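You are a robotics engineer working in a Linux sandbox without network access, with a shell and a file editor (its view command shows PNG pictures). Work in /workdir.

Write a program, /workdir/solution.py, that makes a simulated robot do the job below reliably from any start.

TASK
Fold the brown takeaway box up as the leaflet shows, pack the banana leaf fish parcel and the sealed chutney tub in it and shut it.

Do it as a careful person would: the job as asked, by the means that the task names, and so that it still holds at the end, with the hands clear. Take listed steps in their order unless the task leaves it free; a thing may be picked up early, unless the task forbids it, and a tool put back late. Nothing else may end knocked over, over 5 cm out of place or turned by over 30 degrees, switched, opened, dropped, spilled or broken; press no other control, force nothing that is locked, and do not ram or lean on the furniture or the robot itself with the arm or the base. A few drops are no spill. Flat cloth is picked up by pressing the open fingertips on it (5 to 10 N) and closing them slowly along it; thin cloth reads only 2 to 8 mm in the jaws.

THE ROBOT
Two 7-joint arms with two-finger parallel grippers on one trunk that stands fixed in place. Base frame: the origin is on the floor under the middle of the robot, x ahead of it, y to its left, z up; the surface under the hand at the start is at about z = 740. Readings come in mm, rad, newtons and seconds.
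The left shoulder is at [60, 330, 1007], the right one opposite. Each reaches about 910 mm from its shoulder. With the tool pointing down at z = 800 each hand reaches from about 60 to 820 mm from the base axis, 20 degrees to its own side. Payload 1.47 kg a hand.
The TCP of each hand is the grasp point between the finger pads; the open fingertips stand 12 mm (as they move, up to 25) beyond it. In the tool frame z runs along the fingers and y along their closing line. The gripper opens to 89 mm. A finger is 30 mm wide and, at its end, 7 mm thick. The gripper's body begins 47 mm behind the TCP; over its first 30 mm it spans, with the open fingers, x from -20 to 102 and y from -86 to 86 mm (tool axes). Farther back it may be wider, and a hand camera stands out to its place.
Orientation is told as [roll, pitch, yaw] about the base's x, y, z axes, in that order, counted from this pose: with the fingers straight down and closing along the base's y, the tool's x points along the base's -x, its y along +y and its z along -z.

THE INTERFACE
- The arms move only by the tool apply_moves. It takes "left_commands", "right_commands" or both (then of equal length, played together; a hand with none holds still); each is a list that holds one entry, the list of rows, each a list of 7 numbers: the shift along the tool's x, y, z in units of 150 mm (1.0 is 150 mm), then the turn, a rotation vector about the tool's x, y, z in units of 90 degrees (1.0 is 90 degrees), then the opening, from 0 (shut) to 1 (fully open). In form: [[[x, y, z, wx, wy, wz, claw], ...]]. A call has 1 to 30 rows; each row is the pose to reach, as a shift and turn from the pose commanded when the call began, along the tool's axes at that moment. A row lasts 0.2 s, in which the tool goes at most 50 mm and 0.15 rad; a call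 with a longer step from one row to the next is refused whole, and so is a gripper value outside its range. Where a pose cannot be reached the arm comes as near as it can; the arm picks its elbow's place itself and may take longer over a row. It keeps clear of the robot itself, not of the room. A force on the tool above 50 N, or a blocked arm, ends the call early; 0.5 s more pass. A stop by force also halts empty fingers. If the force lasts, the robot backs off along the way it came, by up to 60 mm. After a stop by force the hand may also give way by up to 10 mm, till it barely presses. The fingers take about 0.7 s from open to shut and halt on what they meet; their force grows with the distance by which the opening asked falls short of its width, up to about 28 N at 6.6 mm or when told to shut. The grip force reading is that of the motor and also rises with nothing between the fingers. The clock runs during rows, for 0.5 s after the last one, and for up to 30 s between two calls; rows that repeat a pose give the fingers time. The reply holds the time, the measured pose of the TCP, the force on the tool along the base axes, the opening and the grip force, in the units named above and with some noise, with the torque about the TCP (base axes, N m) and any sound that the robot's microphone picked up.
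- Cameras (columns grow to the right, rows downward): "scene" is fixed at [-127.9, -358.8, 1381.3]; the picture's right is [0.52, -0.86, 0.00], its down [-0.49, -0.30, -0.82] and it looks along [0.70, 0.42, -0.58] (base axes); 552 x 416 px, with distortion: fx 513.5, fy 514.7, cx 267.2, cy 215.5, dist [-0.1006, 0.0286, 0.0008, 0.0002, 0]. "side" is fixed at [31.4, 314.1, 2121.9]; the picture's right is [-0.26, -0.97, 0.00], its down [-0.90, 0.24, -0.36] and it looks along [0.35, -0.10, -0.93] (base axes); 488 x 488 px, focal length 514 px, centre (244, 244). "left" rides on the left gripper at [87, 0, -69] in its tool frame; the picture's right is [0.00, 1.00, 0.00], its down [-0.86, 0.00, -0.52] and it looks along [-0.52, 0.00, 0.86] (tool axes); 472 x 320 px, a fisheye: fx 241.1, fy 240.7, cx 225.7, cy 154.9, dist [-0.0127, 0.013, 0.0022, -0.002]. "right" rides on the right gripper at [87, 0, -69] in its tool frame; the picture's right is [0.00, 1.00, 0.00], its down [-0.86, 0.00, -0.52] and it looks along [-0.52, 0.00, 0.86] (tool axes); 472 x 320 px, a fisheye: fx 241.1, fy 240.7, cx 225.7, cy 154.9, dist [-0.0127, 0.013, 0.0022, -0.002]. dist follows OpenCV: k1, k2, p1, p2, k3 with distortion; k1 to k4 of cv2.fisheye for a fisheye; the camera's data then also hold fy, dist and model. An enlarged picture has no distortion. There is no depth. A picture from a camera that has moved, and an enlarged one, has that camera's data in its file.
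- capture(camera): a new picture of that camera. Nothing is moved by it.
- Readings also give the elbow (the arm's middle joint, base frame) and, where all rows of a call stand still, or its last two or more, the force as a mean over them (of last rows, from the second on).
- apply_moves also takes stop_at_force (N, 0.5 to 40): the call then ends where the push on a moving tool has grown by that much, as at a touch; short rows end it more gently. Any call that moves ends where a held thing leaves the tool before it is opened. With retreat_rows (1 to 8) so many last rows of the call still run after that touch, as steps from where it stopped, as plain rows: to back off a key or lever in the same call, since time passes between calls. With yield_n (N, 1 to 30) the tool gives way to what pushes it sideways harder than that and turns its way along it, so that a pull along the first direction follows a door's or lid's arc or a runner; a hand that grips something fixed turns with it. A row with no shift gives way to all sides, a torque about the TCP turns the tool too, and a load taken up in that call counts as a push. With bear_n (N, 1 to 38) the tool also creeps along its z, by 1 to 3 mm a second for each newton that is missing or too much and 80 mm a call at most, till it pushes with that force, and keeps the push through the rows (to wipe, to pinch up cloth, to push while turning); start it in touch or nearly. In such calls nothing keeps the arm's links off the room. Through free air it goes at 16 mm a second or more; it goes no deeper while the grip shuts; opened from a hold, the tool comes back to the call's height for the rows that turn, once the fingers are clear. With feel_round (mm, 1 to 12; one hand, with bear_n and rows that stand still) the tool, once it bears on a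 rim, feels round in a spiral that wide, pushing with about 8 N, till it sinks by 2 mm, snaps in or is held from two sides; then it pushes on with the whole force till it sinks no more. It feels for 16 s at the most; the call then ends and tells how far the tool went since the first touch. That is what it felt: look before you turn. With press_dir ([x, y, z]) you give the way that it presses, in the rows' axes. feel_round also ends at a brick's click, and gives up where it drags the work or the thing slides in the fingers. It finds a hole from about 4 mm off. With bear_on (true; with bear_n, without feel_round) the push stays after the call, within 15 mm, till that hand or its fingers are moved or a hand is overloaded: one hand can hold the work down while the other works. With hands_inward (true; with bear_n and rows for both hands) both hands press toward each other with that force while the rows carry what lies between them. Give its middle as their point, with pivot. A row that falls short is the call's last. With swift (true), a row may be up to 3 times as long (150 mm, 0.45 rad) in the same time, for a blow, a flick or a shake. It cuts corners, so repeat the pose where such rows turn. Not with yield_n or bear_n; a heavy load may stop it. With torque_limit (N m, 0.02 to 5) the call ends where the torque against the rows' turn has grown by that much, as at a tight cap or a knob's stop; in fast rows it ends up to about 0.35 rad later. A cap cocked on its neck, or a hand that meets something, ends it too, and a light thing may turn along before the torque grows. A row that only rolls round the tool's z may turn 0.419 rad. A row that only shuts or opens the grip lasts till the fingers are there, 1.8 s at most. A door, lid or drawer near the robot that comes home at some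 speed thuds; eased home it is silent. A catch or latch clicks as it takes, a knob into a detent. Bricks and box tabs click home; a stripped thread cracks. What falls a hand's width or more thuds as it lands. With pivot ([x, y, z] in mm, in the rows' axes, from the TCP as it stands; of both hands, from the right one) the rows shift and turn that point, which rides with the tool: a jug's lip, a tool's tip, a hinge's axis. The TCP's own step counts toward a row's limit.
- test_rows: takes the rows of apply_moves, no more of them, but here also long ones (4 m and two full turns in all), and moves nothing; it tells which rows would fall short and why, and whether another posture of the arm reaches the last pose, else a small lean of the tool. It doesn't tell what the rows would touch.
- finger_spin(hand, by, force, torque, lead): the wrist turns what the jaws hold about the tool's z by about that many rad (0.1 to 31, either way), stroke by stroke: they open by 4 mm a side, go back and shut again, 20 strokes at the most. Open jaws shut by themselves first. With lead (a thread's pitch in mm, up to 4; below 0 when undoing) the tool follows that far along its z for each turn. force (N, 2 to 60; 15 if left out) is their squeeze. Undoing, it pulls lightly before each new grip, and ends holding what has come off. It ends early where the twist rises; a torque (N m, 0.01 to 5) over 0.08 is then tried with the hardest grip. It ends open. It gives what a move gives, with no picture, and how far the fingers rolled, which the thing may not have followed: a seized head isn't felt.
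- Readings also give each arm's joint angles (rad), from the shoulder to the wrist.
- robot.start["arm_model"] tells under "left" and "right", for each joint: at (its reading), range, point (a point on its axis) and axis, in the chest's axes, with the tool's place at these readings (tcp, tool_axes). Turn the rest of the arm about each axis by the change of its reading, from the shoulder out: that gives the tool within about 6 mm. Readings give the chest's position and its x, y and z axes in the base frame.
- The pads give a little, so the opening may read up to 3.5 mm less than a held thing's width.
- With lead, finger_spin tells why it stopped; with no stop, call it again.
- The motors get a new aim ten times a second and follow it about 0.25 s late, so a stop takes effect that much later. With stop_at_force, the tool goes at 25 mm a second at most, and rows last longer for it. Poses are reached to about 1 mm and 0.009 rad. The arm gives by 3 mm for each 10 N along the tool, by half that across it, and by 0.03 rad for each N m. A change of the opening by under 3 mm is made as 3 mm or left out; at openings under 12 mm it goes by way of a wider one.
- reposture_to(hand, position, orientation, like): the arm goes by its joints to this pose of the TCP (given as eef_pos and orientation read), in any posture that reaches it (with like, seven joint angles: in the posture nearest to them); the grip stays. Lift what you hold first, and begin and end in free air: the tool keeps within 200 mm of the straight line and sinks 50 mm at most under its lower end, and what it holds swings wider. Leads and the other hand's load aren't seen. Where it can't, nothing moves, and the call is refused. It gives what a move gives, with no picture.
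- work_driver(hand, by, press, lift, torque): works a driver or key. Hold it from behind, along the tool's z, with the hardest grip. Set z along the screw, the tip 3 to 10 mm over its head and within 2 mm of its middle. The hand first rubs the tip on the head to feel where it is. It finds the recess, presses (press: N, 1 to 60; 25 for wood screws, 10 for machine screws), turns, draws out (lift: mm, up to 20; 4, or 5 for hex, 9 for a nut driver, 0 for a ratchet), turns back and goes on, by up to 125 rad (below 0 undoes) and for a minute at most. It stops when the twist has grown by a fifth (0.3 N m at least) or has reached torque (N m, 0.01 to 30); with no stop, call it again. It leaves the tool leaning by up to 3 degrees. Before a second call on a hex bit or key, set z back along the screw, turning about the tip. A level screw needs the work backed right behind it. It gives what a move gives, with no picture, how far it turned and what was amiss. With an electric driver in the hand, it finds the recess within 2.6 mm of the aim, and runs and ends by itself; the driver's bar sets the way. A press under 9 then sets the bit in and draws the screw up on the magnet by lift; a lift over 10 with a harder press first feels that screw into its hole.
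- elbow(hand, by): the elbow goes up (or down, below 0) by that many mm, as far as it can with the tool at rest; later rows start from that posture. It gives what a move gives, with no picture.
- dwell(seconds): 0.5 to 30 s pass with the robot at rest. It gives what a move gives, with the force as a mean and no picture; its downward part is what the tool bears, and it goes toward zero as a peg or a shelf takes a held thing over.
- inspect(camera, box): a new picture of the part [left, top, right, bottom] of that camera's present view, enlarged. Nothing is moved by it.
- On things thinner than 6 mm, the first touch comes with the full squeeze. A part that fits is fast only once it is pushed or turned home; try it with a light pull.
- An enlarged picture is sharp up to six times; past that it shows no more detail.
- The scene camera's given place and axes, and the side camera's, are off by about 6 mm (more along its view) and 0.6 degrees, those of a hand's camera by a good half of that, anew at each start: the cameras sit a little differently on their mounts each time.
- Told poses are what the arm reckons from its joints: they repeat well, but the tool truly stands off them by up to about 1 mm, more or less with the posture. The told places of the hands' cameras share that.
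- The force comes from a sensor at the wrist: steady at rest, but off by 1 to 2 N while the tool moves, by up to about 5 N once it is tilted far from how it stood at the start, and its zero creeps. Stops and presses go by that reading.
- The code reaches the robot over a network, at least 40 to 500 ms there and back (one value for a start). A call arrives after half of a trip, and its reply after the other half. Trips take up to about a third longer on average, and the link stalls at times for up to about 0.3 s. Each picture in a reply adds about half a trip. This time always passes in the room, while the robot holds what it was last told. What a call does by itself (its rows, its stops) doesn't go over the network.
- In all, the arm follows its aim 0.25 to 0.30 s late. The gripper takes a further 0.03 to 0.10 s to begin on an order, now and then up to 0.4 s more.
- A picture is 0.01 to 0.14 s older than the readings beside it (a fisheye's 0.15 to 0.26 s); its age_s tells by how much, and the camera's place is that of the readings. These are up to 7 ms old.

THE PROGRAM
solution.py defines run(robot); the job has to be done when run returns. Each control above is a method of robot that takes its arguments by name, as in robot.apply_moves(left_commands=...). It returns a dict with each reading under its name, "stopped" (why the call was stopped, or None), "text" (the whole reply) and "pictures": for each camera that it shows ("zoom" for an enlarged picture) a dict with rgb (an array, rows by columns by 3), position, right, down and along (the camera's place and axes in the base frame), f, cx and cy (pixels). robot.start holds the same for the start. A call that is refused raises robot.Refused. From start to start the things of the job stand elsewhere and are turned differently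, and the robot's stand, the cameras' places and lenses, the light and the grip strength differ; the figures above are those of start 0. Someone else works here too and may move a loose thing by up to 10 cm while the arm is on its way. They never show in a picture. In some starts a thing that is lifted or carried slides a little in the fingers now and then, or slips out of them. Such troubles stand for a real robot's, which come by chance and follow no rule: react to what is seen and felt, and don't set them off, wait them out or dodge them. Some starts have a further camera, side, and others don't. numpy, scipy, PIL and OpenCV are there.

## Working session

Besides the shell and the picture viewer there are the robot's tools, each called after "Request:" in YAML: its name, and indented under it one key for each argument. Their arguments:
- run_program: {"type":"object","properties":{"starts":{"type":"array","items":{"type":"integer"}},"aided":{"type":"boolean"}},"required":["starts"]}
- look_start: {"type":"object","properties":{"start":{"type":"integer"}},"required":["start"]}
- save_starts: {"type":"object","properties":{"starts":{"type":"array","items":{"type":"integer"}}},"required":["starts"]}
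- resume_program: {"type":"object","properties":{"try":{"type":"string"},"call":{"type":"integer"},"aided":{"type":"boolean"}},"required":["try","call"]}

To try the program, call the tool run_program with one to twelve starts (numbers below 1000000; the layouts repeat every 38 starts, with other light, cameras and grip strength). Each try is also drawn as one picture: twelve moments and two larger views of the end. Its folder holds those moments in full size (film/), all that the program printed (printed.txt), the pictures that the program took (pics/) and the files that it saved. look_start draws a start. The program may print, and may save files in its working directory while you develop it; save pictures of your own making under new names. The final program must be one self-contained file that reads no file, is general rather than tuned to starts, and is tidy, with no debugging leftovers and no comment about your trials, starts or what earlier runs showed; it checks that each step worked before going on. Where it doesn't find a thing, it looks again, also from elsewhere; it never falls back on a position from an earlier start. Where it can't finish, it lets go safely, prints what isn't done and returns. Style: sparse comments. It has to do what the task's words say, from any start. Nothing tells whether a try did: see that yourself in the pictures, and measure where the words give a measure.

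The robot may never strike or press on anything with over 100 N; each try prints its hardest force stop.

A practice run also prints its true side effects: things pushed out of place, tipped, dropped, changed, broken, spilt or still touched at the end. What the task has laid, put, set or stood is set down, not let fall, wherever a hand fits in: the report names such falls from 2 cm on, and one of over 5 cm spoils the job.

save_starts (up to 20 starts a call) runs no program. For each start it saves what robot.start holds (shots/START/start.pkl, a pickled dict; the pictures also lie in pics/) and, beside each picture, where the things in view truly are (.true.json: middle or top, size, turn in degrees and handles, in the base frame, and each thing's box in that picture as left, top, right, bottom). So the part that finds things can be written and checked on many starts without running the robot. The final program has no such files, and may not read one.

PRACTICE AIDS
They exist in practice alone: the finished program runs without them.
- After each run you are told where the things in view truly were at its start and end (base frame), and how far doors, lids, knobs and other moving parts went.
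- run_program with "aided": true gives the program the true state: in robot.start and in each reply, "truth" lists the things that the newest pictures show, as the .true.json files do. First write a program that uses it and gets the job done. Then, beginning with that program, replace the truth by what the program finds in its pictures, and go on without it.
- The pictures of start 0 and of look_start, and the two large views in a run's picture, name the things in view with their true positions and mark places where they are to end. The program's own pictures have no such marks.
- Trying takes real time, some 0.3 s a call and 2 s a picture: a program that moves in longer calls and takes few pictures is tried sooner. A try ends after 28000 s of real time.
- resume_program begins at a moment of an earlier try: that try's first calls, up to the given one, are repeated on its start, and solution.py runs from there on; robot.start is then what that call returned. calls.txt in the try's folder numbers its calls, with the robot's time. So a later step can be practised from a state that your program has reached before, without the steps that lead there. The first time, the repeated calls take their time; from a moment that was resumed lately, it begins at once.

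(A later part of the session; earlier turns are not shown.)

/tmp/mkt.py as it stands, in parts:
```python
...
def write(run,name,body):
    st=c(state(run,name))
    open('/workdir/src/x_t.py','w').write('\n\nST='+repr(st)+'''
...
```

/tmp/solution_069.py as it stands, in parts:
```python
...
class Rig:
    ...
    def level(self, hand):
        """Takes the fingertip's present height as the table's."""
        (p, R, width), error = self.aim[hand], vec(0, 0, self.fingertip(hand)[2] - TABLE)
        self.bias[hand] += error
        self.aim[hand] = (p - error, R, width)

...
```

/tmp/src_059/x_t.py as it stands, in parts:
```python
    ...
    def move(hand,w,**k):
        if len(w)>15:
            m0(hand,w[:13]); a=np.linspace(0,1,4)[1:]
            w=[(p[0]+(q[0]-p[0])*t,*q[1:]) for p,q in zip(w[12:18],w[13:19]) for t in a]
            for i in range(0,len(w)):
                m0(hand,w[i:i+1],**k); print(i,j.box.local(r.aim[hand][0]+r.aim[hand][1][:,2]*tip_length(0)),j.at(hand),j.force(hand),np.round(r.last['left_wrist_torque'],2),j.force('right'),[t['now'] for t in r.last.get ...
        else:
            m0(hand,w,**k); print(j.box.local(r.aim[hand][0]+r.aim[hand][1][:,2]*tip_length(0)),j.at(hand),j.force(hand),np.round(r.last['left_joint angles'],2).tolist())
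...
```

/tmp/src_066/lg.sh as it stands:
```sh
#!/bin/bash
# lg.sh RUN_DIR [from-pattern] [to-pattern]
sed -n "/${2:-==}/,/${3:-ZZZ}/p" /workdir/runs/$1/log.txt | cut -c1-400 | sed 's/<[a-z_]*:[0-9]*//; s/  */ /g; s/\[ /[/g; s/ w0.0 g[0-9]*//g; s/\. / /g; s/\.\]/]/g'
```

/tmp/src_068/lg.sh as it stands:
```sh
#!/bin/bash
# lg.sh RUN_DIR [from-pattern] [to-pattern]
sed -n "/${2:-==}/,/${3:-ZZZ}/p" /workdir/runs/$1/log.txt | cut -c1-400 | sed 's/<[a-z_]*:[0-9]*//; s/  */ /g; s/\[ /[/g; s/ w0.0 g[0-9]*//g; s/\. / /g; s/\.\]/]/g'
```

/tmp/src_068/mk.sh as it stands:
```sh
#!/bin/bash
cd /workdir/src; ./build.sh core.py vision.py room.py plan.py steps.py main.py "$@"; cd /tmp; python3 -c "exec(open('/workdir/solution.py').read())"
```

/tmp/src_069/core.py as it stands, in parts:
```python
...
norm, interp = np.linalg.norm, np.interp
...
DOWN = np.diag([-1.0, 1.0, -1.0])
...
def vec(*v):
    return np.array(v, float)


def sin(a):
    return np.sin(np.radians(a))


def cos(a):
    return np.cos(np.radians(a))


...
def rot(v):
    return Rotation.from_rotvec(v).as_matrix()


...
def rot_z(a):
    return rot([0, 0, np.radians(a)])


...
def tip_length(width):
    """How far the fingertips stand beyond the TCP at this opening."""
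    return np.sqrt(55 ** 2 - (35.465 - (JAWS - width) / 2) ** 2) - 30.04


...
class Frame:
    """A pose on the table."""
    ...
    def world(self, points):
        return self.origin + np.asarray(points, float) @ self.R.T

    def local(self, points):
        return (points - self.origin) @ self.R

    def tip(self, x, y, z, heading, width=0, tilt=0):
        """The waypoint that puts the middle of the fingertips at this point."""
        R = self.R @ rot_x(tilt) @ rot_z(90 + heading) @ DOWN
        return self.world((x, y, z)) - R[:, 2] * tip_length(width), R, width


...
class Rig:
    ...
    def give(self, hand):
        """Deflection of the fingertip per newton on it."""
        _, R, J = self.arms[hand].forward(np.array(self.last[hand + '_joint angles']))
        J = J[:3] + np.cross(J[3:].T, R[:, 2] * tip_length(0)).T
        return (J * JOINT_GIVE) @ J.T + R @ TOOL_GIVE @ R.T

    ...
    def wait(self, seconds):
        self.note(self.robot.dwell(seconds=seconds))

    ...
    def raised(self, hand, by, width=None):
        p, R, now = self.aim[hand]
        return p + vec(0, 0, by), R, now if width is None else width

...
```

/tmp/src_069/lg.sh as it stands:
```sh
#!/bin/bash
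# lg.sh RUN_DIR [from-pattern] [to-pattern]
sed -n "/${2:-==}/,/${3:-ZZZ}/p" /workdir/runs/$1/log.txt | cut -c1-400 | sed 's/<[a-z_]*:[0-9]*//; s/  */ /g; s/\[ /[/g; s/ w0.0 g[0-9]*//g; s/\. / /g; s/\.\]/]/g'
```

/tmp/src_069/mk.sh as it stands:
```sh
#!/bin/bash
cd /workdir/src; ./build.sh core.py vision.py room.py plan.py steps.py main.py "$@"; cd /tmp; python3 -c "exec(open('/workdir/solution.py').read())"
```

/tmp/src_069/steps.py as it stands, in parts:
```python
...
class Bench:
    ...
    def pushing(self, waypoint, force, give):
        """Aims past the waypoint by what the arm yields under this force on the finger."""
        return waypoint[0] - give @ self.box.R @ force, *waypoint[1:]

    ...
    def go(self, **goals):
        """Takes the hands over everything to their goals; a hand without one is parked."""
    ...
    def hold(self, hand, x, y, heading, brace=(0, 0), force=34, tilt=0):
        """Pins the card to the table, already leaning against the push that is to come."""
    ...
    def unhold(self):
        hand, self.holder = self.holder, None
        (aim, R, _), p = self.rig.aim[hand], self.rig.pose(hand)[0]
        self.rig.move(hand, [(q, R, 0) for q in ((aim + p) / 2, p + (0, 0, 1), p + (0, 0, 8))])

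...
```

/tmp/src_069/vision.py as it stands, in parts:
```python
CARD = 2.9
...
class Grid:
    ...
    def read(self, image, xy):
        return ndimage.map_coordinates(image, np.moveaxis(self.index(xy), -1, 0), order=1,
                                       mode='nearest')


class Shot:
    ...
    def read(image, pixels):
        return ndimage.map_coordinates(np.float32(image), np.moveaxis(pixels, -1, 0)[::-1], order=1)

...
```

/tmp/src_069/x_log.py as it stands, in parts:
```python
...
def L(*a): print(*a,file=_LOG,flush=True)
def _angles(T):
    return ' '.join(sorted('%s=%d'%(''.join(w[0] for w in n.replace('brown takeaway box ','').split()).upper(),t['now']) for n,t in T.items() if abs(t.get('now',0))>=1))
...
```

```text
truly, at the start (base frame, mm): brown takeaway box middle [516.0, -3.0, 741.0], turned -100.0 degrees; banana leaf fish parcel middle [460.0, -263.0, 758.0], turned 24.0 degrees; brown takeaway box inside top [517.0, -3.0, 743.0], turned -100.0 degrees; sealed chutney tub middle [499.0, -351.0, 760.0], turned 24.0 degrees; brown takeaway box front wall middle [406.0, 17.0, 741.0], turned to -0.0 degrees (shut 90.0, open 0.0); brown takeaway box wall top middle [378.0, 22.0, 741.0], turned to -0.0 degrees (shut 90.0, open 0.0); brown takeaway box left front ear middle [427.0, 139.0, 741.0], turned to -0.0 degrees (shut 90.0, open 0.0); brown takeaway box left side middle [537.0, 119.0, 741.0], turned to 0.0 degrees (shut 90.0, open 0.0); brown takeaway box inner wall middle [350.0, 26.0, 741.0], turned to -0.0 degrees (shut 90.0, open 0.0); brown takeaway box right front ear middle [383.0, -105.0, 741.0], turned to -0.0 degrees (shut 90.0, open 0.0); brown takeaway box right side middle [494.0, -125.0, 741.0], turned to 0.0 degrees (shut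 90.0, open 0.0); brown takeaway box back wall middle [626.0, -22.0, 741.0], turned to -0.0 degrees (shut 90.0, open 0.0); brown takeaway box left back ear middle [647.0, 100.0, 741.0], turned to 0.0 degrees (shut 90.0, open 0.0); brown takeaway box right back ear middle [603.0, -144.0, 741.0], turned to 0.0 degrees (shut 90.0, open 0.0); brown takeaway box lid middle [731.0, -41.0, 741.0], turned to 0.0 degrees (shut 90.0, open 0.0); brown takeaway box left lid wing middle [754.0, 71.0, 741.0], turned to 0.0 degrees (shut 90.0, open 0.0)
truly, at the end (base frame, mm): brown takeaway box middle [443.0, 71.0, 741.0], turned -74.0 degrees; banana leaf fish parcel middle [438.0, 106.0, 757.0], turned 106.0 degrees; brown takeaway box inside top [445.0, 72.0, 743.0], turned -74.0 degrees; small steel tray middle [475.0, -296.0, 746.0], turned 24.0 degrees; brown takeaway box left lid wing middle [421.0, 163.0, 773.0], turned to 89.8 degrees (shut 90.0, open 0.0); brown takeaway box left side middle [416.0, 167.0, 767.0], turned to 89.7 degrees (shut 90.0, open 0.0); brown takeaway box left front ear middle [344.0, 116.0, 767.0], turned to 89.6 degrees (shut 90.0, open 0.0); brown takeaway box left back ear middle [504.0, 163.0, 767.0], turned to 89.4 degrees (shut 90.0, open 0.0)
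truly, parts that move: brown takeaway box front wall turns from 90 (shut) to 0 (open) degrees: -0 at the start, -0 to 90.7 on the way, 89.4 at the end; brown takeaway box wall top turns from 90 (shut) to 0 (open) degrees: -0 at the start, -0 to 98.4 on the way, 86.1 at the end; brown takeaway box left front ear turns from 90 (shut) to 0 (open) degrees: -0 at the start, -27.9 to 143 on the way, 89.6 at the end; brown takeaway box left side turns from 90 (shut) to 0 (open) degrees: 0 at the start, 0 to 146.6 on the way, 89.7 at the end; brown takeaway box inner wall turns from 90 (shut) to 0 (open) degrees: -0 at the start, -0 to 110.1 on the way, 93.1 at the end; brown takeaway box right front ear turns from 90 (shut) to 0 (open) degrees: -0 at the start, -27.9 to 143.3 on the way, 89.6 at the end; brown takeaway box right side turns from 90 (shut) to 0 (open) degrees: 0 at the start, 0 to 146.7 on the way, 89.7 at the end; brown takeaway box back wall turns from 90 (shut) to 0 (open) degrees: -0 at the start, -0.3 to 90.5 on the way, 87.4 at the end

start 1998: the program ran to its end; ended at 962 s after 355 calls; force stops 0; side effects: none; picture: runs/069_start1998/film.png
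truly, at the start (base frame, mm): brown takeaway box middle [522.0, 165.0, 741.0], turned -87.0 degrees; banana leaf fish parcel middle [359.0, -66.0, 758.0], turned 22.0 degrees; brown takeaway box inside top [524.0, 165.0, 743.0], turned -87.0 degrees; sealed chutney tub middle [395.0, -155.0, 760.0], turned 22.0 degrees; brown takeaway box left front ear middle [403.0, 283.0, 741.0], turned to -0.0 degrees (shut 90.0, open 0.0); brown takeaway box left side middle [516.0, 289.0, 741.0], turned to 0.0 degrees (shut 90.0, open 0.0); small steel tray middle [372.0, -100.0, 746.0], turned 22.0 degrees; brown takeaway box front wall middle [411.0, 159.0, 741.0], turned to -0.0 degrees (shut 90.0, open 0.0); brown takeaway box wall top middle [382.0, 157.0, 741.0], turned to -0.0 degrees (shut 90.0, open 0.0); brown takeaway box inner wall middle [355.0, 156.0, 741.0], turned to -0.0 degrees (shut 90.0, open 0.0); brown takeaway box left back ear middle [627.0, 294.0, 741.0], turned to 0.0 degrees (shut 90.0, open 0.0); brown takeaway box right front ear middle [417.0, 35.0, 741.0], turned to -0.0 degrees (shut 90.0, open 0.0); brown takeaway box right side middle [529.0, 41.0, 741.0], turned to 0.0 degrees (shut 90.0, open 0.0); brown takeaway box back wall middle [634.0, 171.0, 741.0], turned to -0.0 degrees (shut 90.0, open 0.0); brown takeaway box right back ear middle [640.0, 47.0, 741.0], turned to 0.0 degrees (shut 90.0, open 0.0); brown takeaway box left lid wing middle [738.0, 290.0, 741.0], turned to 0.0 degrees (shut 90.0, open 0.0)
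truly, at the end (base frame, mm): brown takeaway box middle [393.0, 143.0, 741.0], turned -74.0 degrees; banana leaf fish parcel middle [388.0, 182.0, 757.0], turned 106.0 degrees; brown takeaway box inside top [394.0, 144.0, 743.0], turned -74.0 degrees; sealed chutney tub middle [412.0, 97.0, 759.0], turned 22.0 degrees; brown takeaway box left lid wing middle [370.0, 235.0, 772.0], turned to 90.2 degrees (shut 90.0, open 0.0); brown takeaway box left side middle [365.0, 239.0, 767.0], turned to 89.2 degrees (shut 90.0, open 0.0); brown takeaway box left front ear middle [293.0, 188.0, 767.0], turned to 89.6 degrees (shut 90.0, open 0.0); brown takeaway box left back ear middle [453.0, 235.0, 767.0], turned to 89.4 degrees (shut 90.0, open 0.0); brown takeaway box lid middle [400.0, 145.0, 792.0], turned to 92.3 degrees (shut 90.0, open 0.0); brown takeaway box wall top middle [312.0, 120.0, 792.0], turned to 86.1 degrees (shut 90.0, open 0.0); brown takeaway box lid flap middle [320.0, 123.0, 771.0], turned to 87.3 degrees (shut 90.0, open 0.0); brown takeaway box inner wall middle [316.0, 121.0, 767.0], turned to 93.0 degrees (shut 90.0, open 0.0); brown takeaway box front wall middle [309.0, 119.0, 767.0], turned to 89.4 degrees (shut 90.0, open 0.0); brown takeaway box back wall middle [477.0, 168.0, 767.0], turned to 87.4 degrees (shut 90.0, open 0.0)
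truly, parts that move: brown takeaway box left front ear turns from 90 (shut) to 0 (open) degrees: -0 at the start, -27.4 to 146.5 on the way, 89.6 at the end; brown takeaway box left side turns from 90 (shut) to 0 (open) degrees: 0 at the start, 0 to 146 on the way, 89.2 at the end; brown takeaway box front wall turns from 90 (shut) to 0 (open) degrees: -0 at the start, -0 to 90.7 on the way, 89.4 at the end; brown takeaway box wall top turns from 90 (shut) to 0 (open) degrees: -0 at the start, -0 to 98.4 on the way, 86.1 at the end; brown takeaway box inner wall turns from 90 (shut) to 0 (open) degrees: -0 at the start, -0 to 109.9 on the way, 93 at the end; brown takeaway box left back ear turns from 90 (shut) to 0 (open) degrees: 0 at the start, -27.4 to 141.8 on the way, 89.4 at the end; brown takeaway box right front ear turns from 90 (shut) to 0 (open) degrees: -0 at the start, -26.6 to 149.5 on the way, 89.6 at the end; brown takeaway box right side turns from 90 (shut) to 0 (open) degrees: 0 at the start, 0 to 145.7 on the way, 89.2 at the end
front roll: the wall slipped off

start 2012: the program ran to its end; ended at 939 s after 343 calls; force stops 0; side effects: none; picture: runs/069_start2012/film.png
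truly, at the start (base frame, mm): brown takeaway box middle [366.0, 65.0, 741.0], turned -89.0 degrees; banana leaf fish parcel middle [380.0, -231.0, 758.0], turned 41.0 degrees; brown takeaway box inside top [368.0, 65.0, 743.0], turned -89.0 degrees; sealed chutney tub middle [443.0, -304.0, 760.0], turned 41.0 degrees; brown takeaway box back wall middle [478.0, 66.0, 741.0], turned to -0.0 degrees (shut 90.0, open 0.0); brown takeaway box lid middle [584.0, 67.0, 741.0], turned to 0.0 degrees (shut 90.0, open 0.0); brown takeaway box left back ear middle [476.0, 190.0, 741.0], turned to 0.0 degrees (shut 90.0, open 0.0); brown takeaway box left lid wing middle [587.0, 181.0, 741.0], turned to 0.0 degrees (shut 90.0, open 0.0); brown takeaway box right back ear middle [479.0, -58.0, 741.0], turned to 0.0 degrees (shut 90.0, open 0.0); brown takeaway box right lid wing middle [589.0, -46.0, 741.0], turned to 0.0 degrees (shut 90.0, open 0.0); brown takeaway box lid flap middle [686.0, 68.0, 741.0], turned to 0.0 degrees (shut 90.0, open 0.0); brown takeaway box left side middle [365.0, 190.0, 741.0], turned to 0.0 degrees (shut 90.0, open 0.0); brown takeaway box right side middle [367.0, -59.0, 741.0], turned to 0.0 degrees (shut 90.0, open 0.0); small steel tray middle [403.0, -259.0, 746.0], turned 41.0 degrees; brown takeaway box front wall middle [254.0, 64.0, 741.0], turned to -0.0 degrees (shut 90.0, open 0.0); yellow napkin middle [611.0, -510.0, 746.0], its own corners [[536.0, -508.0, 741.0], [434.0, -604.0, 742.0], [621.0, -448.0, 742.0], [805.0, -443.0, 749.0]], 54% lying open
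truly, at the end (base frame, mm): brown takeaway box middle [403.0, 61.0, 741.0], turned -82.0 degrees; banana leaf fish parcel middle [405.0, 99.0, 757.0], turned 97.0 degrees; sealed chutney tub middle [412.0, 15.0, 759.0], turned 41.0 degrees; small steel tray middle [403.0, -259.0, 746.0], turned 41.0 degrees; brown takeaway box left side middle [390.0, 159.0, 767.0], turned to 89.3 degrees (shut 90.0, open 0.0); brown takeaway box left lid wing middle [394.0, 155.0, 771.0], turned to 89.7 degrees (shut 90.0, open 0.0); brown takeaway box left front ear middle [311.0, 119.0, 767.0], turned to 89.6 degrees (shut 90.0, open 0.0); takeaway box leaflet middle [636.0, 457.0, 873.0], turned -95.0 degrees; brown takeaway box left back ear middle [476.0, 142.0, 767.0], turned to 89.4 degrees (shut 90.0, open 0.0); brown takeaway box wall top middle [320.0, 50.0, 792.0], turned to 86.5 degrees (shut 90.0, open 0.0)
truly, parts that move: brown takeaway box back wall turns from 90 (shut) to 0 (open) degrees: -0 at the start, -1 to 90.5 on the way, 87.5 at the end; brown takeaway box lid turns from 90 (shut) to 0 (open) degrees: 0 at the start, -7 to 93 on the way, 93 at the end; brown takeaway box left back ear turns from 90 (shut) to 0 (open) degrees: 0 at the start, -27.9 to 141.8 on the way, 89.4 at the end; brown takeaway box left lid wing turns from 90 (shut) to 0 (open) degrees: 0 at the start, 0 to 154.7 on the way, 89.7 at the end; brown takeaway box right back ear turns from 90 (shut) to 0 (open) degrees: 0 at the start, -23.7 to 144 on the way, 89.4 at the end; brown takeaway box right lid wing turns from 90 (shut) to 0 (open) degrees: 0 at the start, 0 to 156.5 on the way, 92.6 at the end; brown takeaway box lid flap turns from 90 (shut) to 0 (open) degrees: 0 at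 the start, 0 to 104.9 on the way, 86.7 at the end; brown takeaway box left side turns from 90 (shut) to 0 (open) degrees: 0 at the start, 0 to 146.5 on the way, 89.3 at the end
front roll: the wall slipped off
```

```bash
cd /workdir; python3 /tmp/ends.py 069; cat /tmp/mkt.py; cat src/x_log.py
```

```text
import pickle,sys,numpy as np
def state(run,name):
    f=open('/workdir/runs/%s/states.pkl'%run,'rb')
    while True:
        st=pickle.load(f)
        if st['name']==name: return st
def c(o):
    if isinstance(o,dict): return {k:c(v) for k,v in o.items()}
    if isinstance(o,set): return o
    if isinstance(o,(list,tuple,np.ndarray)): return [c(v) for v in o]
    return float(o) if isinstance(o,(float,np.floating)) else o
def write(run,name,body):
    st=c(state(run,name))
    open('/workdir/src/x_t.py','w').write('\n\nST='+repr(st)+'''
def run(robot):
    robot.start.update(ST['start']); j=Job(robot); r=j.rig
    j.box=Frame(*ST['box']); j.done=ST['done']; j.fix={k:np.array(v) for k,v in ST['fix'].items()}; r.clicks=ST['clicks']
'''+body)


import pickle as _pk, sys as _sys, os as _os, re as _re
np.set_printoptions(precision=1,suppress=True,linewidth=200)
_LOG=open('log.txt','w'); _SHOTS=[]; _J={}; _T={}
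def L(*a): print(*a,file=_LOG,flush=True)
def _angles(T):
    return ' '.join(sorted('%s=%d'%(''.join(w[0] for w in n.replace('brown takeaway box ','').split()).upper(),t['now']) for n,t in T.items() if abs(t.get('now',0))>=1))
def _tpose(T):
    b=T.get('brown takeaway box')
    if not b: return None
    yaw=b['yaw']
    for n,k in (('lid',0),('back wall',0),('front wall',180)):
        n='brown takeaway box '+n
        if n in T:
            a=T[n]['axis']; y=np.degrees(np.arctan2(a[1],a[0]))+k; yaw=yaw+wrap(y-yaw); break
    return vec(*b['centre'][:2],yaw)
def _where():
    f=_sys._getframe(2); out=[]
    while f and len(out)<2:
        n=f.f_code.co_name
        if n not in ('move','move_both','_go','play','travel','go','wait','_play','_wait','<lambda>','_shot','_match'): out.append('%s:%d'%(n,f.f_lineno))
        f=f.f_back
    return '<'.join(out)
def _state(hands):
    j=_J['job']; r=j.rig
    if j.box is None: return ''
    return ' '.join('%s%s F%s w%.1f g%.0f'%(h[0].upper(),j.at(h),j.force(h),r.width(h),r.last[h+'_grip_force']) for h in SIDE if h in hands or h==j.holder)
def _extra(r):
    return [l for l in r['text'].split('\n') if l and not _re.match(r'(left|right)_|time|chest|(left|right) joints allow|stops so far|head pan',l) and 'changed by as much' not in l]
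_note0=Rig.note
def _note(self,r):
    _note0(self,r); _J['n']=_J.get('n',0)+1; e=_extra(r)
    if e: L('    !!',e,*([r['left_joint angles'],r['right_joint angles']] if 'out of reach' in r['text'] else []))
Rig.note=_note
def _el(r):
    o=[]
    for h in SIDE:
        d=r.aim[h][0][:2]-shoulder(h); d/=norm(d); q=r.last[h+'_joint angles']
        o.append('%.0f(%.1f,%.1f)'%((r.last[h+'_elbow'][:2]-shoulder(h))@vec(-d[1],d[0])*SIDE[h],q[2],q[6]))
    return 'el '+' '.join(o)
_le0=Rig.posture
def _le(self,h,g):
    a=_el(self)
    try: _le0(self,h,g)
    except Exception as e: L('  posture refused',e); raise
    L('  %.0f'%self.last['time'],'posture',h,a,'->',_el(self))
Rig.posture=_le
_go0=Bench.go
def _go(self,**g):
    _go0(self,**g)
    if HOVER and 'left' in g and g['left'][0][2]<TABLE+160: self.shot('left')
Bench.go=_go
HOVER=False
def _wrapfind(name,key):
    f0=THINGS[name].find
    def f(shots,grid):
        r=f0(shots,grid); t=next((s['T'][key] for s in _SHOTS[::-1] if key in s['T']),None)
        L('  find',name,'#%d'%(len(_SHOTS)-1),len(shots),r and r.pose,'err',t and r and (r.pose[:2]-t['centre'][:2],round(float(wrap(2*(r.yaw-t['yaw']))/2))),t and t['centre'])
        if HELP and len(shots)>1 and t and (not r or norm(r.pose[:2]-t['centre'][:2])>15): L('  HELPED'); return Frame(*t['centre'][:2],t['yaw'])
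        return r
    c0=THINGS[name].close
    def c(shot,p):
        r=c0(shot,p); t=next((s['T'][key] for s in _SHOTS[::-1] if key in s['T']),None)
        L('  close',name,'#%d'%(len(_SHOTS)-1),r and r.pose,'err',t and r and (r.pose[:2]-t['centre'][:2]),t and t['centre']); return r
    THINGS[name]=THINGS[name]._replace(find=f,close=c)
_wrapfind('parcel','banana leaf fish parcel'); _wrapfind('tub','sealed chutney tub')
HELP=False
_play0=Rig.play
def _play(self,paths,*a,**k):
    try: return _play0(self,paths,*a,**k)
    finally:
        w=_where()
        go=_sys._getframe(2).f_code.co_name=='go'
        if not(go and len(next(iter(paths.values())))>2): L('  %.0f'%self.last['time'],w,'' if w.startswith(('look','survey')) else _state(paths),_el(self) if go else '')
Rig.play=_play
_lv0=Rig.level
def _lv(self,h): _lv0(self,h); L('  BIAS',h,self.bias[h][2].round(1))
Rig.level=_lv
_wait0=Rig.wait
def _wait(self,s): _wait0(self,s); L('  %.0f'%self.last['time'],'wait',_state(SIDE))
Rig.wait=_wait
def _shot(self,hand):
    c=self.robot.capture(camera=hand); T={t['name']:t for t in c.get('truth') or []}; _T.clear(); _T.update(T); p=c['pictures'][hand]
    tool=self.rig.pose(hand); tool=(tool[0]+self.rig.bias[hand],tool[1])
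    _SHOTS.append(dict(hand=hand,pic=p,tool=tool,width=self.rig.width(hand),fix=self.fix[hand].copy(),T=T,done=set(self.done),box=self.box and self.box.pose,where=_where(),t=self.rig.last['time']))
    _pk.dump(_SHOTS[-1],open('shots.pkl','ab'))
    return Shot(p,tool,self.rig.width(hand),self.fix[hand])
Bench.shot=_shot
_fit0=fit_pose
def fit_pose(shots,frame,edges,calibrate=False):
    f,s=_fit0(shots,frame,edges,calibrate); t=_tpose(_T)
    L('  fit #%d'%(len(_SHOTS)-1),f.pose,'sup %.0f'%s,'moved',f.pose-frame.pose,'err',None if t is None else f.pose-t,_angles(_T),shots[0].fix if calibrate else '')
    return f,s
_init0=Bench.__init__
def _init(self,robot): _init0(self,robot); _J['job']=self
Bench.__init__=_init
_att0=Job.attempt
def _att(self,name,*a):
    L('==',name,'t=%.1f'%self.rig.last['time'])
    if self.box: _pk.dump(dict(name=name,t=self.rig.last['time'],box=self.box.pose,done=set(self.done),fix=self.fix,clicks=self.rig.clicks,aim=dict(self.rig.aim),bias=self.rig.bias,start={k:self.robot.start.get(k) for k in ('arm_model','chest position')}),open('states.pkl','ab'))
    return _att0(self,name,*a)
Job.attempt=_att
_back0=Job.back_off
def _back(self):
    L('  FAILED',_sys.exc_info()[1]); _J['fails']=_J.get('fails',0)+1
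    if _J['fails']>MAXFAIL: raise SystemError('dev stop')
    _back0(self)
Job.back_off=_back
_bp0=best_path
def best_path(room,frame,fp,goal,grips):
    g,p=_bp0(room,frame,fp,goal,grips); L('  carry',goal,g,'edge',room.edge,'outline %.0f hand %.0f'%(outline_slack(room,p,fp).min(),hand_slack(room,p,*g).min())); return g,p
_room0=Room.__init__
def _room(self,*a): _room0(self,*a); _pk.dump((self.edge,np.float16(self.any),np.float16(self.tall)),open('room.pkl','wb'))
Room.__init__=_room
MAXFAIL=2
_run0=run
def run(robot):
    try: _run0(robot)
    except SystemError: pass
```

View /tmp/a.png

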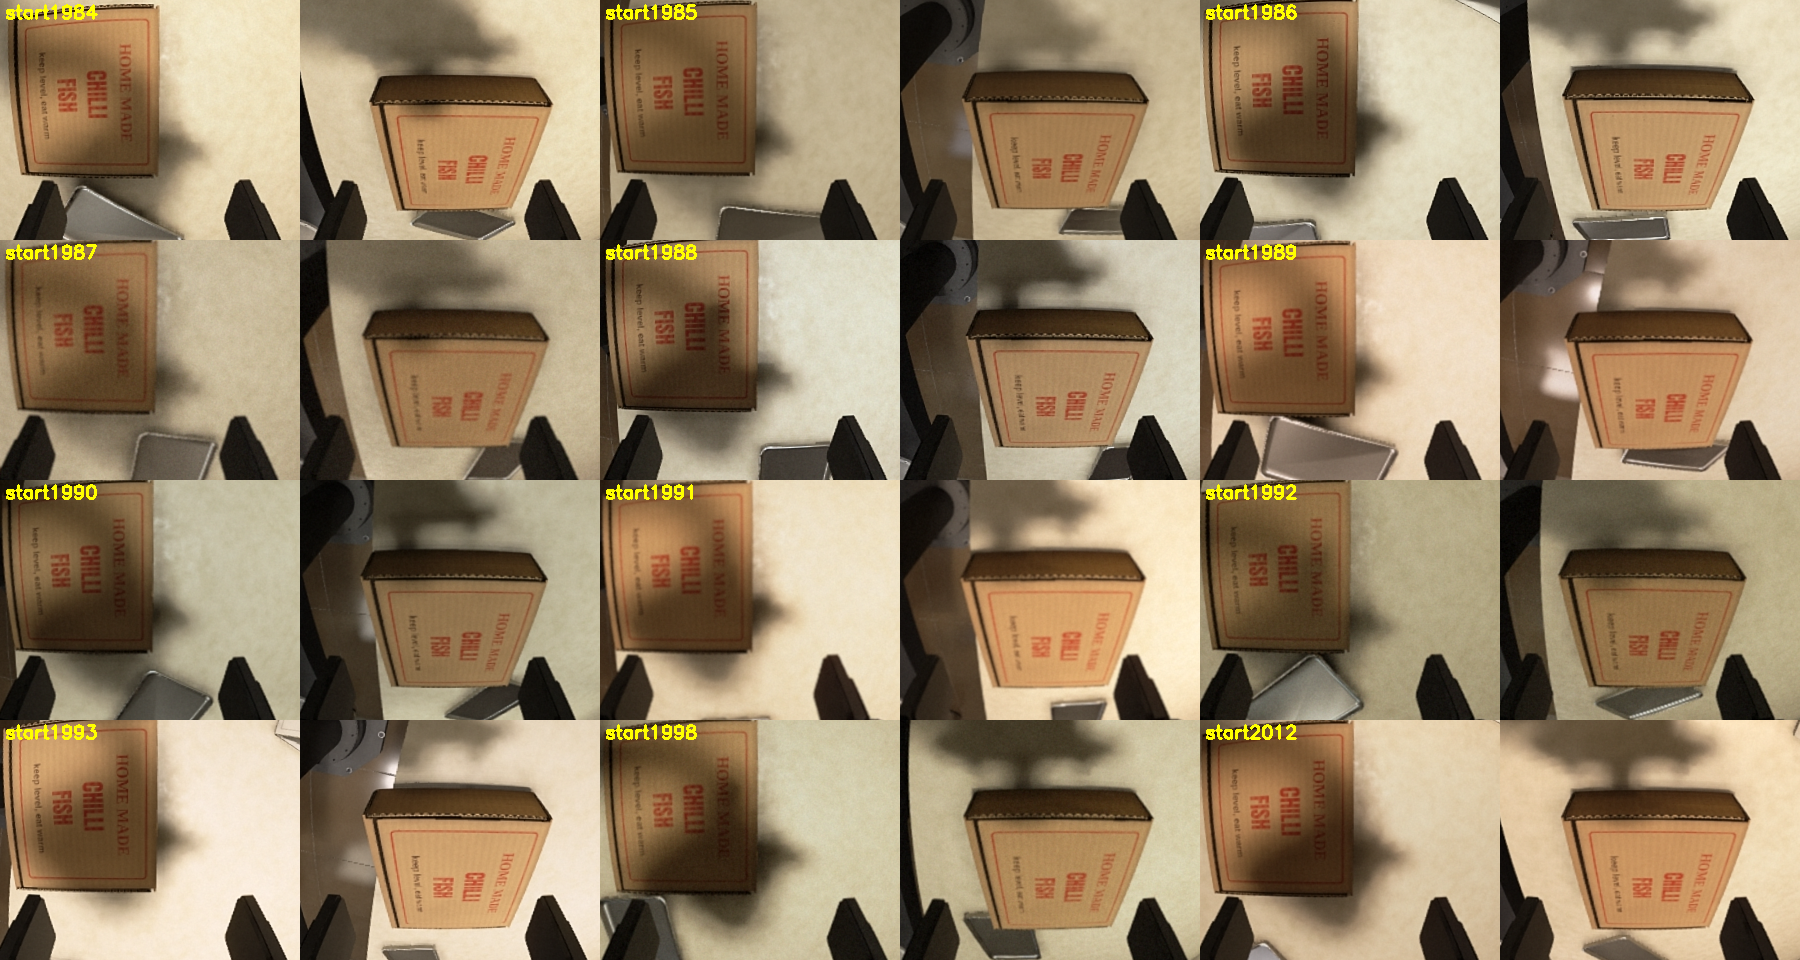

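```bash
cd /workdir
src/lg.sh 068_start1026 '== flap' | head -24; grep -n '' runs/068_start1026/calls.txt | sed -n '150,200p' | cut -c1-110; sed -n '/^def shape/,/^def [a-z_]*(.*):$/p' src/vision.py | head -60
```

```text
== flap t=478.9
 carry [350 80 -78] ('left', 0, -83, -90) edge 298 outline 31 hand 27
 484 arrange:875 L[-0.5 -83.2 73.9] F[-0.3 0.3 -0.2] w40.0 g0 R[501.7 -266.5 299.8] F[-0.1 0.1 0.4] el -9(-0.1,2.1) 180(-0.5,1.7)
 486 pinch:854 L[0.3 -82.9 19.2] F[-0.2 0.7 -0.5] w40.0 g0 
 488 pinch:855 L[-0.1 -83.1 18.7] F[-0.3 0.4 -0.4] w9.7 g24 
 494 arrange:877 L[18.6 -284.6 17.8] F[-0.1 0.3 -0.2] w9.7 g24 
 496 unpinch:859 L[-0.5 -82.9 79.4] F[0.1 0.8 0 ] w34.5 g0 
 501 look:809 el -12(-0.1,2.5) 179(-0.5,1.7)
 fit #13 [351 80.4 -78 ] sup 58 moved [1 0.4 -0 ] err [-0 0.4 -0.1] FW=89 IW=95 LBE=84 LFE=89 LS=88 RBE=83 RFE=89 RS=88 WT=84 
 509 posture right el -14(-0.2,0.4) -16(-0.2,2.0) -> el -14(-0.2,0.4) 23(0.3,2.2)
 512 fold_panel:929 L[-14.7 362.9 69.8] F[-0.3 0.8 0 ] R[24.8 175.7 69.8] F[-0.4 -0.1 0.7] el -17(-0.2,0.4) 31(0.3,2.2)
 514 hold:838 R[24.8 176.3 2.7] F[0.6 -0.5 3 ] 
 516 hold:845 R[24.7 176.3 2.3] F[-0 -1.6 22.1] 
 518 hold:845 R[24.7 176.2 2 ] F[-0.8 -3.9 33.9] 
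 521 touch_down:829 L[-15.1 362.6 -0.2] F[-0.3 1.1 2.5] R[24.7 176.2 2 ] F[-0.8 -3.7 34 ] 
 BIAS left 0.1
 524 bend:912 L[-15.8 355.3 0.5] F[-1.1 21.1 4.7] R[24.8 176 2 ] F[-0.3 -5.2 34.7] 
 529 bend:915 L[-15.2 363.7 9.2] F[-0.1 0.6 -0.5] R[24.5 174.7 2.2] F[0.1 -6.8 35 ] 
 532 bend:920 L[-14.4 305.4 35 ] F[-0.2 4.2 0.6] R[24.5 174.7 2.2] F[0.4 -6.8 35.2] 
 537 wait L[-14.5 305.2 34.9] F[-0.4 3.8 0.9] R[24.5 174.8 2.2] F[0.3 -6.7 35.2]
 539 bend:923 L[-14.9 344.9 16.9] F[-0.1 0.7 0.1] R[24.5 174.8 2.2] F[0.3 -7 35.2] 
 541 bend:924 L[-14.8 345.2 76.4] F[0.6 0.8 -0.3] R[24.5 174.8 2.2] F[0.2 -6.7 35.2] 
 543 unhold:851 R[24.3 175.4 10 ] F[-0.1 -0.1 0.4] 
 551 look:809 el -13(-0.1,2.5) 70(-0.2,1.4)
150:150 449.2 s apply_moves
151:151 451.1 s apply_moves
152:152 453.6 s apply_moves
153:153 455.5 s apply_moves
154:154 457.4 s apply_moves
155:155 459.3 s apply_moves
156:156 461.4 s apply_moves
157:157 464.5 s apply_moves
158:158 466.9 s apply_moves
159:159 470.4 s apply_moves
160:160 471.7 s apply_moves
161:161 473.2 s apply_moves
162:162 477.6 s apply_moves
163:163 478.9 s apply_moves
164:164 479.2 s capture
165:165 482.1 s apply_moves
166:166 484.2 s apply_moves
167:167 485.7 s apply_moves
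168:168 487.9 s apply_moves
169:169 493.8 s apply_moves
170:170 496.2 s apply_moves
171:171 499.2 s apply_moves
172:172 500.7 s apply_moves
173:173 501.1 s capture
174:174 506.3 s apply_moves
175:175 509.0 s reposture_to
176:176 511.7 s apply_moves
177:177 514.3 s apply_moves
178:178 516.4 s apply_moves
179:179 518.1 s apply_moves
180:180 520.6 s apply_moves
181:181 523.6 s apply_moves
182:182 529.4 s apply_moves
183:183 532.5 s apply_moves
184:184 537.4 s dwell
185:185 539.1 s apply_moves
186:186 541.3 s apply_moves
187:187 542.9 s apply_moves
188:188 548.6 s apply_moves
189:189 551.0 s apply_moves
190:190 551.4 s capture
191:191 557.0 s apply_moves
192:192 560.1 s apply_moves
193:193 562.6 s apply_moves
194:194 564.7 s apply_moves
195:195 566.7 s apply_moves
196:196 569.2 s apply_moves
197:197 572.0 s apply_moves
198:198 578.5 s apply_moves
199:199 582.8 s apply_moves
200:200 591.7 s dwell
def shape(done):
    """The box's footprint after these folds, and its straight edges with their heights."""
    halves, edges = [], []
    for name, sign in (('right', 1), ('left', -1)):
        if 'front wall' in done:
            half = [(0, -88), (100.5, -88), (100.5, 88)]
            lines = [(0, RIM, 88, RIM, 53), (100.5, -70, 100.5, 70, 51)]
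        elif 'front roll' in done:
            half, lines = [(0, -120), (100.5, -120), (100.5, 88)], []
        else:
            half = [(0, -192), (95, -192), (95, -142)]
            lines = [(0, -192.2, 30, -192.2, CARD), (95, -187, 95, -150, CARD)]
            if name + ' side' in done:
                half += [(101, -141), (101, 141)]
            else:
                half += [(149, -142), (149, 141)]
                lines += [(149, -76, 149, 76, CARD)]
        if 'lid' in done:
            half += [(0, 88)]
            lines = [lines[1], (88, 88, 0, 88, 53)]
        elif 'back wall' in done:
            half += [(100, 270), (0, 270)]
        else:
            if name + ' wing' in done:
                half += [(96, 143), (96, 299)]
            else:
                half += [(95, 143), (110, 151), (127, 173), (136, 189), (136, 277), (94, 293)]
                lines += [(136, 194, 136, 272, CARD), (131, 279, 100, 291, CARD)]
            if 'flap' in done:
                half += [(85, 322), (0, 322)]
            else:
                half += [(89, 300), (78, 342), (0, 342)]
                lines += [(87.3, 305, 79, 337, CARD), (72, 341.8, 0, 341.8, CARD)]
        halves.append(vec(*half)[::sign] * (sign, 1))
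        edges += [(*(vec(sign * a, b, 0), vec(sign * c, d, 0))[::sign], z)
                  for a, b, c, d, z in lines]
    return np.vstack(halves), edges


class Grid:
    """A raster of the table top."""

    def __init__(self, cell, x=(100, 1100), y=(-650, 700)):
        self.cell, self.corner = cell, vec(x[0], y[0])
        self.x, self.y = np.meshgrid(np.arange(*x, cell), np.arange(*y, cell), indexing='ij')

    def points(self, height=0):
        return np.dstack([self.x, self.y, np.full(self.x.shape, TABLE + height)])

    def index(self, xy):
        return (np.asarray(xy)[..., :2] - self.corner) / self.cell

    def fill(self, polygon):
        mask = np.zeros(self.x.shape, np.uint8)
        cv2.fillPoly(mask, [np.int32(self.index(polygon)[:, ::-1] * 16)], 1, shift=4)
        return mask > 0

    def distance(self, mask):
        """Signed distance to the mask, below zero inside it."""
        return self.cell * (ndimage.distance_transform_edt(~mask)
```

```bash
cd /workdir; sed -n 1,190p src/vision.py; cat src/room.py
```

```text
CARD = 2.9
RIM = -79.6


def shape(done):
    """The box's footprint after these folds, and its straight edges with their heights."""
    halves, edges = [], []
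    for name, sign in (('right', 1), ('left', -1)):
        if 'front wall' in done:
            half = [(0, -88), (100.5, -88), (100.5, 88)]
            lines = [(0, RIM, 88, RIM, 53), (100.5, -70, 100.5, 70, 51)]
        elif 'front roll' in done:
            half, lines = [(0, -120), (100.5, -120), (100.5, 88)], []
        else:
            half = [(0, -192), (95, -192), (95, -142)]
            lines = [(0, -192.2, 30, -192.2, CARD), (95, -187, 95, -150, CARD)]
            if name + ' side' in done:
                half += [(101, -141), (101, 141)]
            else:
                half += [(149, -142), (149, 141)]
                lines += [(149, -76, 149, 76, CARD)]
        if 'lid' in done:
            half += [(0, 88)]
            lines = [lines[1], (88, 88, 0, 88, 53)]
        elif 'back wall' in done:
            half += [(100, 270), (0, 270)]
        else:
            if name + ' wing' in done:
                half += [(96, 143), (96, 299)]
            else:
                half += [(95, 143), (110, 151), (127, 173), (136, 189), (136, 277), (94, 293)]
                lines += [(136, 194, 136, 272, CARD), (131, 279, 100, 291, CARD)]
            if 'flap' in done:
                half += [(85, 322), (0, 322)]
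            else:
                half += [(89, 300), (78, 342), (0, 342)]
                lines += [(87.3, 305, 79, 337, CARD), (72, 341.8, 0, 341.8, CARD)]
        halves.append(vec(*half)[::sign] * (sign, 1))
        edges += [(*(vec(sign * a, b, 0), vec(sign * c, d, 0))[::sign], z)
                  for a, b, c, d, z in lines]
    return np.vstack(halves), edges


class Grid:
    """A raster of the table top."""

    def __init__(self, cell, x=(100, 1100), y=(-650, 700)):
        self.cell, self.corner = cell, vec(x[0], y[0])
        self.x, self.y = np.meshgrid(np.arange(*x, cell), np.arange(*y, cell), indexing='ij')

    def points(self, height=0):
        return np.dstack([self.x, self.y, np.full(self.x.shape, TABLE + height)])

    def index(self, xy):
        return (np.asarray(xy)[..., :2] - self.corner) / self.cell

    def fill(self, polygon):
        mask = np.zeros(self.x.shape, np.uint8)
        cv2.fillPoly(mask, [np.int32(self.index(polygon)[:, ::-1] * 16)], 1, shift=4)
        return mask > 0

    def distance(self, mask):
        """Signed distance to the mask, below zero inside it."""
        return self.cell * (ndimage.distance_transform_edt(~mask)
                            - ndimage.distance_transform_edt(mask))

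    def read(self, image, xy):
        return ndimage.map_coordinates(image, np.moveaxis(self.index(xy), -1, 0), order=1,
                                       mode='nearest')


class Shot:
    """A hand camera's picture. fix is the camera's shift and turn on its mount."""

    def __init__(self, picture, tool, width, fix):
        self.camera, self.fix = picture, fix
        self.position = np.array(picture['position'])
        self.axes = np.array([picture[k] for k in ('right', 'down', 'along')]).T
        smooth = cv2.GaussianBlur(picture['rgb'].astype(np.float32), (0, 0), 0.7)
        red, green, blue = np.moveaxis(np.log(smooth + 4), 2, 0)
        self.clear = self.unhidden(tool, width)
        light, warmth = (red + green + blue) / 3, red - blue
        # Colours are logarithms, counted from the table top: the most of what is bright and pale.
        table = self.clear & (light > np.percentile(light[self.clear], 90) - 0.35)
        table &= warmth < np.percentile(warmth[table], 20) + 0.17
        self.light, self.warmth, self.green = (
            c - np.median(c[table]) for c in (light, warmth, green - red))

    def unhidden(self, tool, width):
        mask = np.zeros(self.camera['rgb'].shape[:2], np.uint8)
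        end = tip_length(width)
        blocks = [((-17, 17), (width / 2 - 2, width / 2 + 14), (end - 46, end + 1)),
                  ((-14, 14), (width / 4 + 8, width / 2 + 26), (-60, end - 40)),
                  ((-22, 22), (-55, 55), (-66, -46))]
        for block in blocks:
            cloud = np.stack(np.meshgrid(*(np.linspace(*r, 5) for r in block)), -1).reshape(-1, 3)
            for side in (-1, 1):
                pixels = self.project(tool[0] + (cloud * (1, side, 1)) @ tool[1].T)
                cv2.fillConvexPoly(mask, cv2.convexHull(np.int32(pixels)), 1)
        v, u = np.indices(mask.shape)
        c = self.camera
        return (mask == 0) & (np.hypot(u - c['cx'], v - c['cy']) < c['f'])

    def project(self, points, fix=None):
        c, fix = self.camera, self.fix if fix is None else fix
        d = ((points - self.position) @ self.axes - fix[:3]) @ rot(np.radians(fix[3:]))
        across = norm(d[..., :2], axis=-1) + 1e-9
        t = np.minimum(np.arctan2(across, d[..., 2]), 1.4)
        t = t * np.polyval([*c['dist'][::-1], 1], t * t)
        return d[..., :2] * (t / across)[..., None] * (c['f'], c['fy']) + (c['cx'], c['cy'])

    @staticmethod
    def read(image, pixels):
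        return ndimage.map_coordinates(np.float32(image), np.moveaxis(pixels, -1, 0)[::-1], order=1)

    def plan(self, grid, height=0):
        """The picture laid on a level plane: where it shows that, then light, warmth and green."""
        pixels = self.project(grid.points(height))
        seen = self.read(self.clear, pixels) > 0.99
        return seen, *(self.read(c, pixels) for c in (self.light, self.warmth, self.green))


def rough_pose(shots, footprint):
    """Slides the footprint over what is card brown; returns the best frame."""
    grid = Grid(8)
    brown = count = 0
    for shot in shots:
        seen, light, warmth, _ = shot.plan(grid)
        card = (warmth > 0.18) & (warmth < 0.7)
        seen &= light > -0.9
        brown, count = brown + seen * np.where(card, 1.0, -1.0), count + seen
    brown = np.float32(brown / np.maximum(count, 1))
    patch, best = Grid(8, (-400, 401), (-400, 401)), (-np.inf, None)
    for yaw in range(-180, 180, 4):
        inside = patch.fill(footprint @ rot_z(yaw)[:2, :2].T)
        kernel = np.float32(2.0 * inside - ndimage.binary_dilation(inside, iterations=4))
        score = cv2.filter2D(brown, -1, kernel, borderType=cv2.BORDER_CONSTANT)
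        score /= np.abs(kernel).sum()
        i = np.unravel_index(score.argmax(), score.shape)
        if score[i] > best[0]:
            best = score[i], Frame(grid.x[i], grid.y[i], yaw)
    return best[1]


def edge_matches(shot, frame, edges, reach):
    """For points on the edges, where the picture goes over from card to table.

    The front wall may overhang the table, so it is found by its top against its dim inner face.
    """
    points, along = [], []
    for a, b, z in edges:
        d = (b - a) / norm(b - a)
        outside = a[1] != RIM and (frame.local(shot.position) - a) @ (d[1], -d[0], 0) > 0
        run = np.linspace(a, b, int(norm(b - a) / 5) + 2) + (0, 0, 0 if outside else z)
        points += list(run)
        along += [d] * len(run)
    points, along = np.array(points), np.array(along)
    pixels = shot.project(frame.world(points))
    tangent = shot.project(frame.world(points + along)) - pixels
    normal = tangent[:, ::-1] * (-1, 1) / norm(tangent, axis=1)[:, None]
    offsets = np.arange(-reach - 4, reach + 4.1, 0.5)
    line = pixels[:, None] + offsets[:, None] * normal[:, None]
    warmth, light = shot.read(shot.warmth, line), shot.read(shot.light, line)
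    rim = points[:, 1] == RIM
    fall = -ndimage.gaussian_filter1d(np.where(rim[:, None], -light, warmth), 2, axis=1, order=1)
    card = ndimage.minimum_filter1d(warmth, 9, axis=1) > 0.15
    fall[rim] *= card[rim]
    i, k = np.arange(len(line)), fall[:, 8:-8].argmax(axis=1) + 8
    before, peak, after = (fall[i, k + j] for j in (-1, 0, 1))
    shift = np.clip((after - before) / np.maximum(4 * peak - 2 * (before + after), 1e-6), -1, 1)
    found = pixels + (offsets[k] + shift / 2)[:, None] * normal
    step = warmth[i, k - 7] - warmth[i, k + 7]
    visible = shot.read(shot.clear, line).min(axis=1) > 0.99
    gain = light[i, k + 6] - light[i, k - 6]
    good = visible & np.where(rim, card[i, k] & (gain > 0.1),
                              (step > 0.16) & (step < 0.7) & (gain > -0.4))
    return points[good], found[good], normal[good], along[good, :2]


def fit_pose(shots, frame, edges, calibrate=False):
    """Fits the edges to the pictures, and with calibrate the camera's fix too.

    Returns the frame and the number of edge points that pin its weakest direction.
    """
    x = np.r_[frame.pose, shots[0].fix][:9 if calibrate else 3]
    for reach in (16, 8, 4, 3):
        matches = [edge_matches(s, Frame(*x[:3]), edges, reach) for s in shots]
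        ways = np.vstack([m[3] for m in matches])
        if len(ways) < 20:
            return frame, 0
class Room:
    """Where the table's near edge is, and how far any spot is from the things around."""

    def __init__(self, shots, frame, footprint):
        grid = self.grid = Grid(4)
        own = grid.distance(grid.fill(spread(frame.pose, footprint))) < 9
        plans = [shot.plan(grid) for shot in shots]
        self.edge = self.near_edge(plans, own)
        votes = count = leaf = 0
        for shot, (seen, *colours) in zip(shots, plans):
            offset = grid.points() - shot.position
            seen = seen & (norm(offset[..., :2], axis=2) < -1.7 * offset[..., 2])
            seen &= grid.x > self.edge + 12
            sharp = ((ndimage.gaussian_gradient_magnitude(shot.light, 1) > 0.035)
                     | (ndimage.gaussian_gradient_magnitude(shot.warmth, 1) > 0.022))
            sharp = (shot.read(sharp, shot.project(grid.points())) > 0.5) & seen & ~own
            votes, count = votes + seen * self.solid(sharp), count + seen
            leaf = leaf + seen * leaf_green(*colours)
        things = (votes >= 0.5 * count) & (grid.x > self.edge + 12) & ~own
        things = ndimage.binary_opening(things, iterations=2)
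        leaf = ndimage.binary_opening(things & (leaf >= np.maximum(0.5 * count, 1)), iterations=2)
        tray = grid.distance(leaf) < 130 if leaf.any() else leaf
        things |= grid.x < 140
        self.any, self.tall = grid.distance(things), grid.distance(things & ~tray & (grid.x > 140))

    def near_edge(self, plans, own):
        table = count = 0
        for seen, light, warmth, _ in plans:
            seen = seen & ~own & (np.abs(self.grid.y) < 400)
            pale = (light > -0.7) & (warmth < 0.2)
            table, count = table + (seen & pale).sum(axis=1), count + seen.sum(axis=1)
        share = (table + 0.5) / (count + 1)
        return self.grid.x[np.cumsum(share[:110] - 0.5).argmin(), 0] + 2

    def solid(self, sharp):
        labels, _ = ndimage.label(sharp, np.ones((3, 3)))
        sharp = sharp & (np.bincount(labels.ravel())[labels] > 12)
        grown = ndimage.binary_fill_holes(self.grid.distance(sharp) < 36)
        return self.grid.distance(grown) < -36
```

```bash
cd /workdir; cat > /tmp/e29.py <<'E'
exec(open('/tmp/mkt.py').read())
write('068_start1026','flap','''
    j.box=Frame(351,80.4,-78)
    def A(tag):
        c=robot.capture(camera='scene'); T={t['name']:t for t in c['truth']}
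        L('A',tag,_angles(T),{k.replace('brown takeaway box','B'):j.box.local(vec(*T[k]['centre'])).round(0).tolist() for k in T if k in ('brown takeaway box','brown takeaway box lid','brown takeaway box front wall','brown takeaway box lid flap')})
    def face(a,force=9,gap=0):
        lean=interp(a,[0,60],[0,22]); rr=174.7+gap
        R=j.box.R@rot([0,np.radians(lean),0])@rot_z(90)@DOWN
        p=j.box.world((15,86.6-rr*cos(a)+28*sin(a)-16,CARD/2+rr*sin(a)+28*cos(a)+6*sin(lean)))-R[:,2]*tip_length(0)
        return j.pushing((p,R,0),vec(0,-force*cos(a),force*sin(a)),r.give('right'))
    p,R,_=face(0,0,10)
    j.go(left=j.tip(10,122,70,-90,tilt=-30),right=(p+(0,0,50),R,0))
    j.hold('left',10,122,-90,force=30,tilt=-30)
    r.move('right',[face(0,0,10),face(0,0,10)],step=25)
    r.move('right',[face(0),face(0)],step=4)
    for part in ((3,6,9,12,15),(20,25,30),(35,40,45),(50,55,60),(65,70,75),(80,84,88)):
        r.move('right',[face(a) for a in part],step=8,turn=0.05); A(part[-1])
    r.wait(8)
    r.move('right',[face(a) for a in range(80,44,-5)],step=8,turn=0.05)
    r.move('right',[face(45,0,12)],step=4); A('free')
    r.wait(5); A('free+5')
    j.unhold(); A('unhold')
    r.move('left',[r.raised('left',60)]); A('up')
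    r.wait(10); A('+10')
''')
E
python3 /tmp/e29.py; src/mk.sh x_log.py x_t.py
```

```text
(no output)
```

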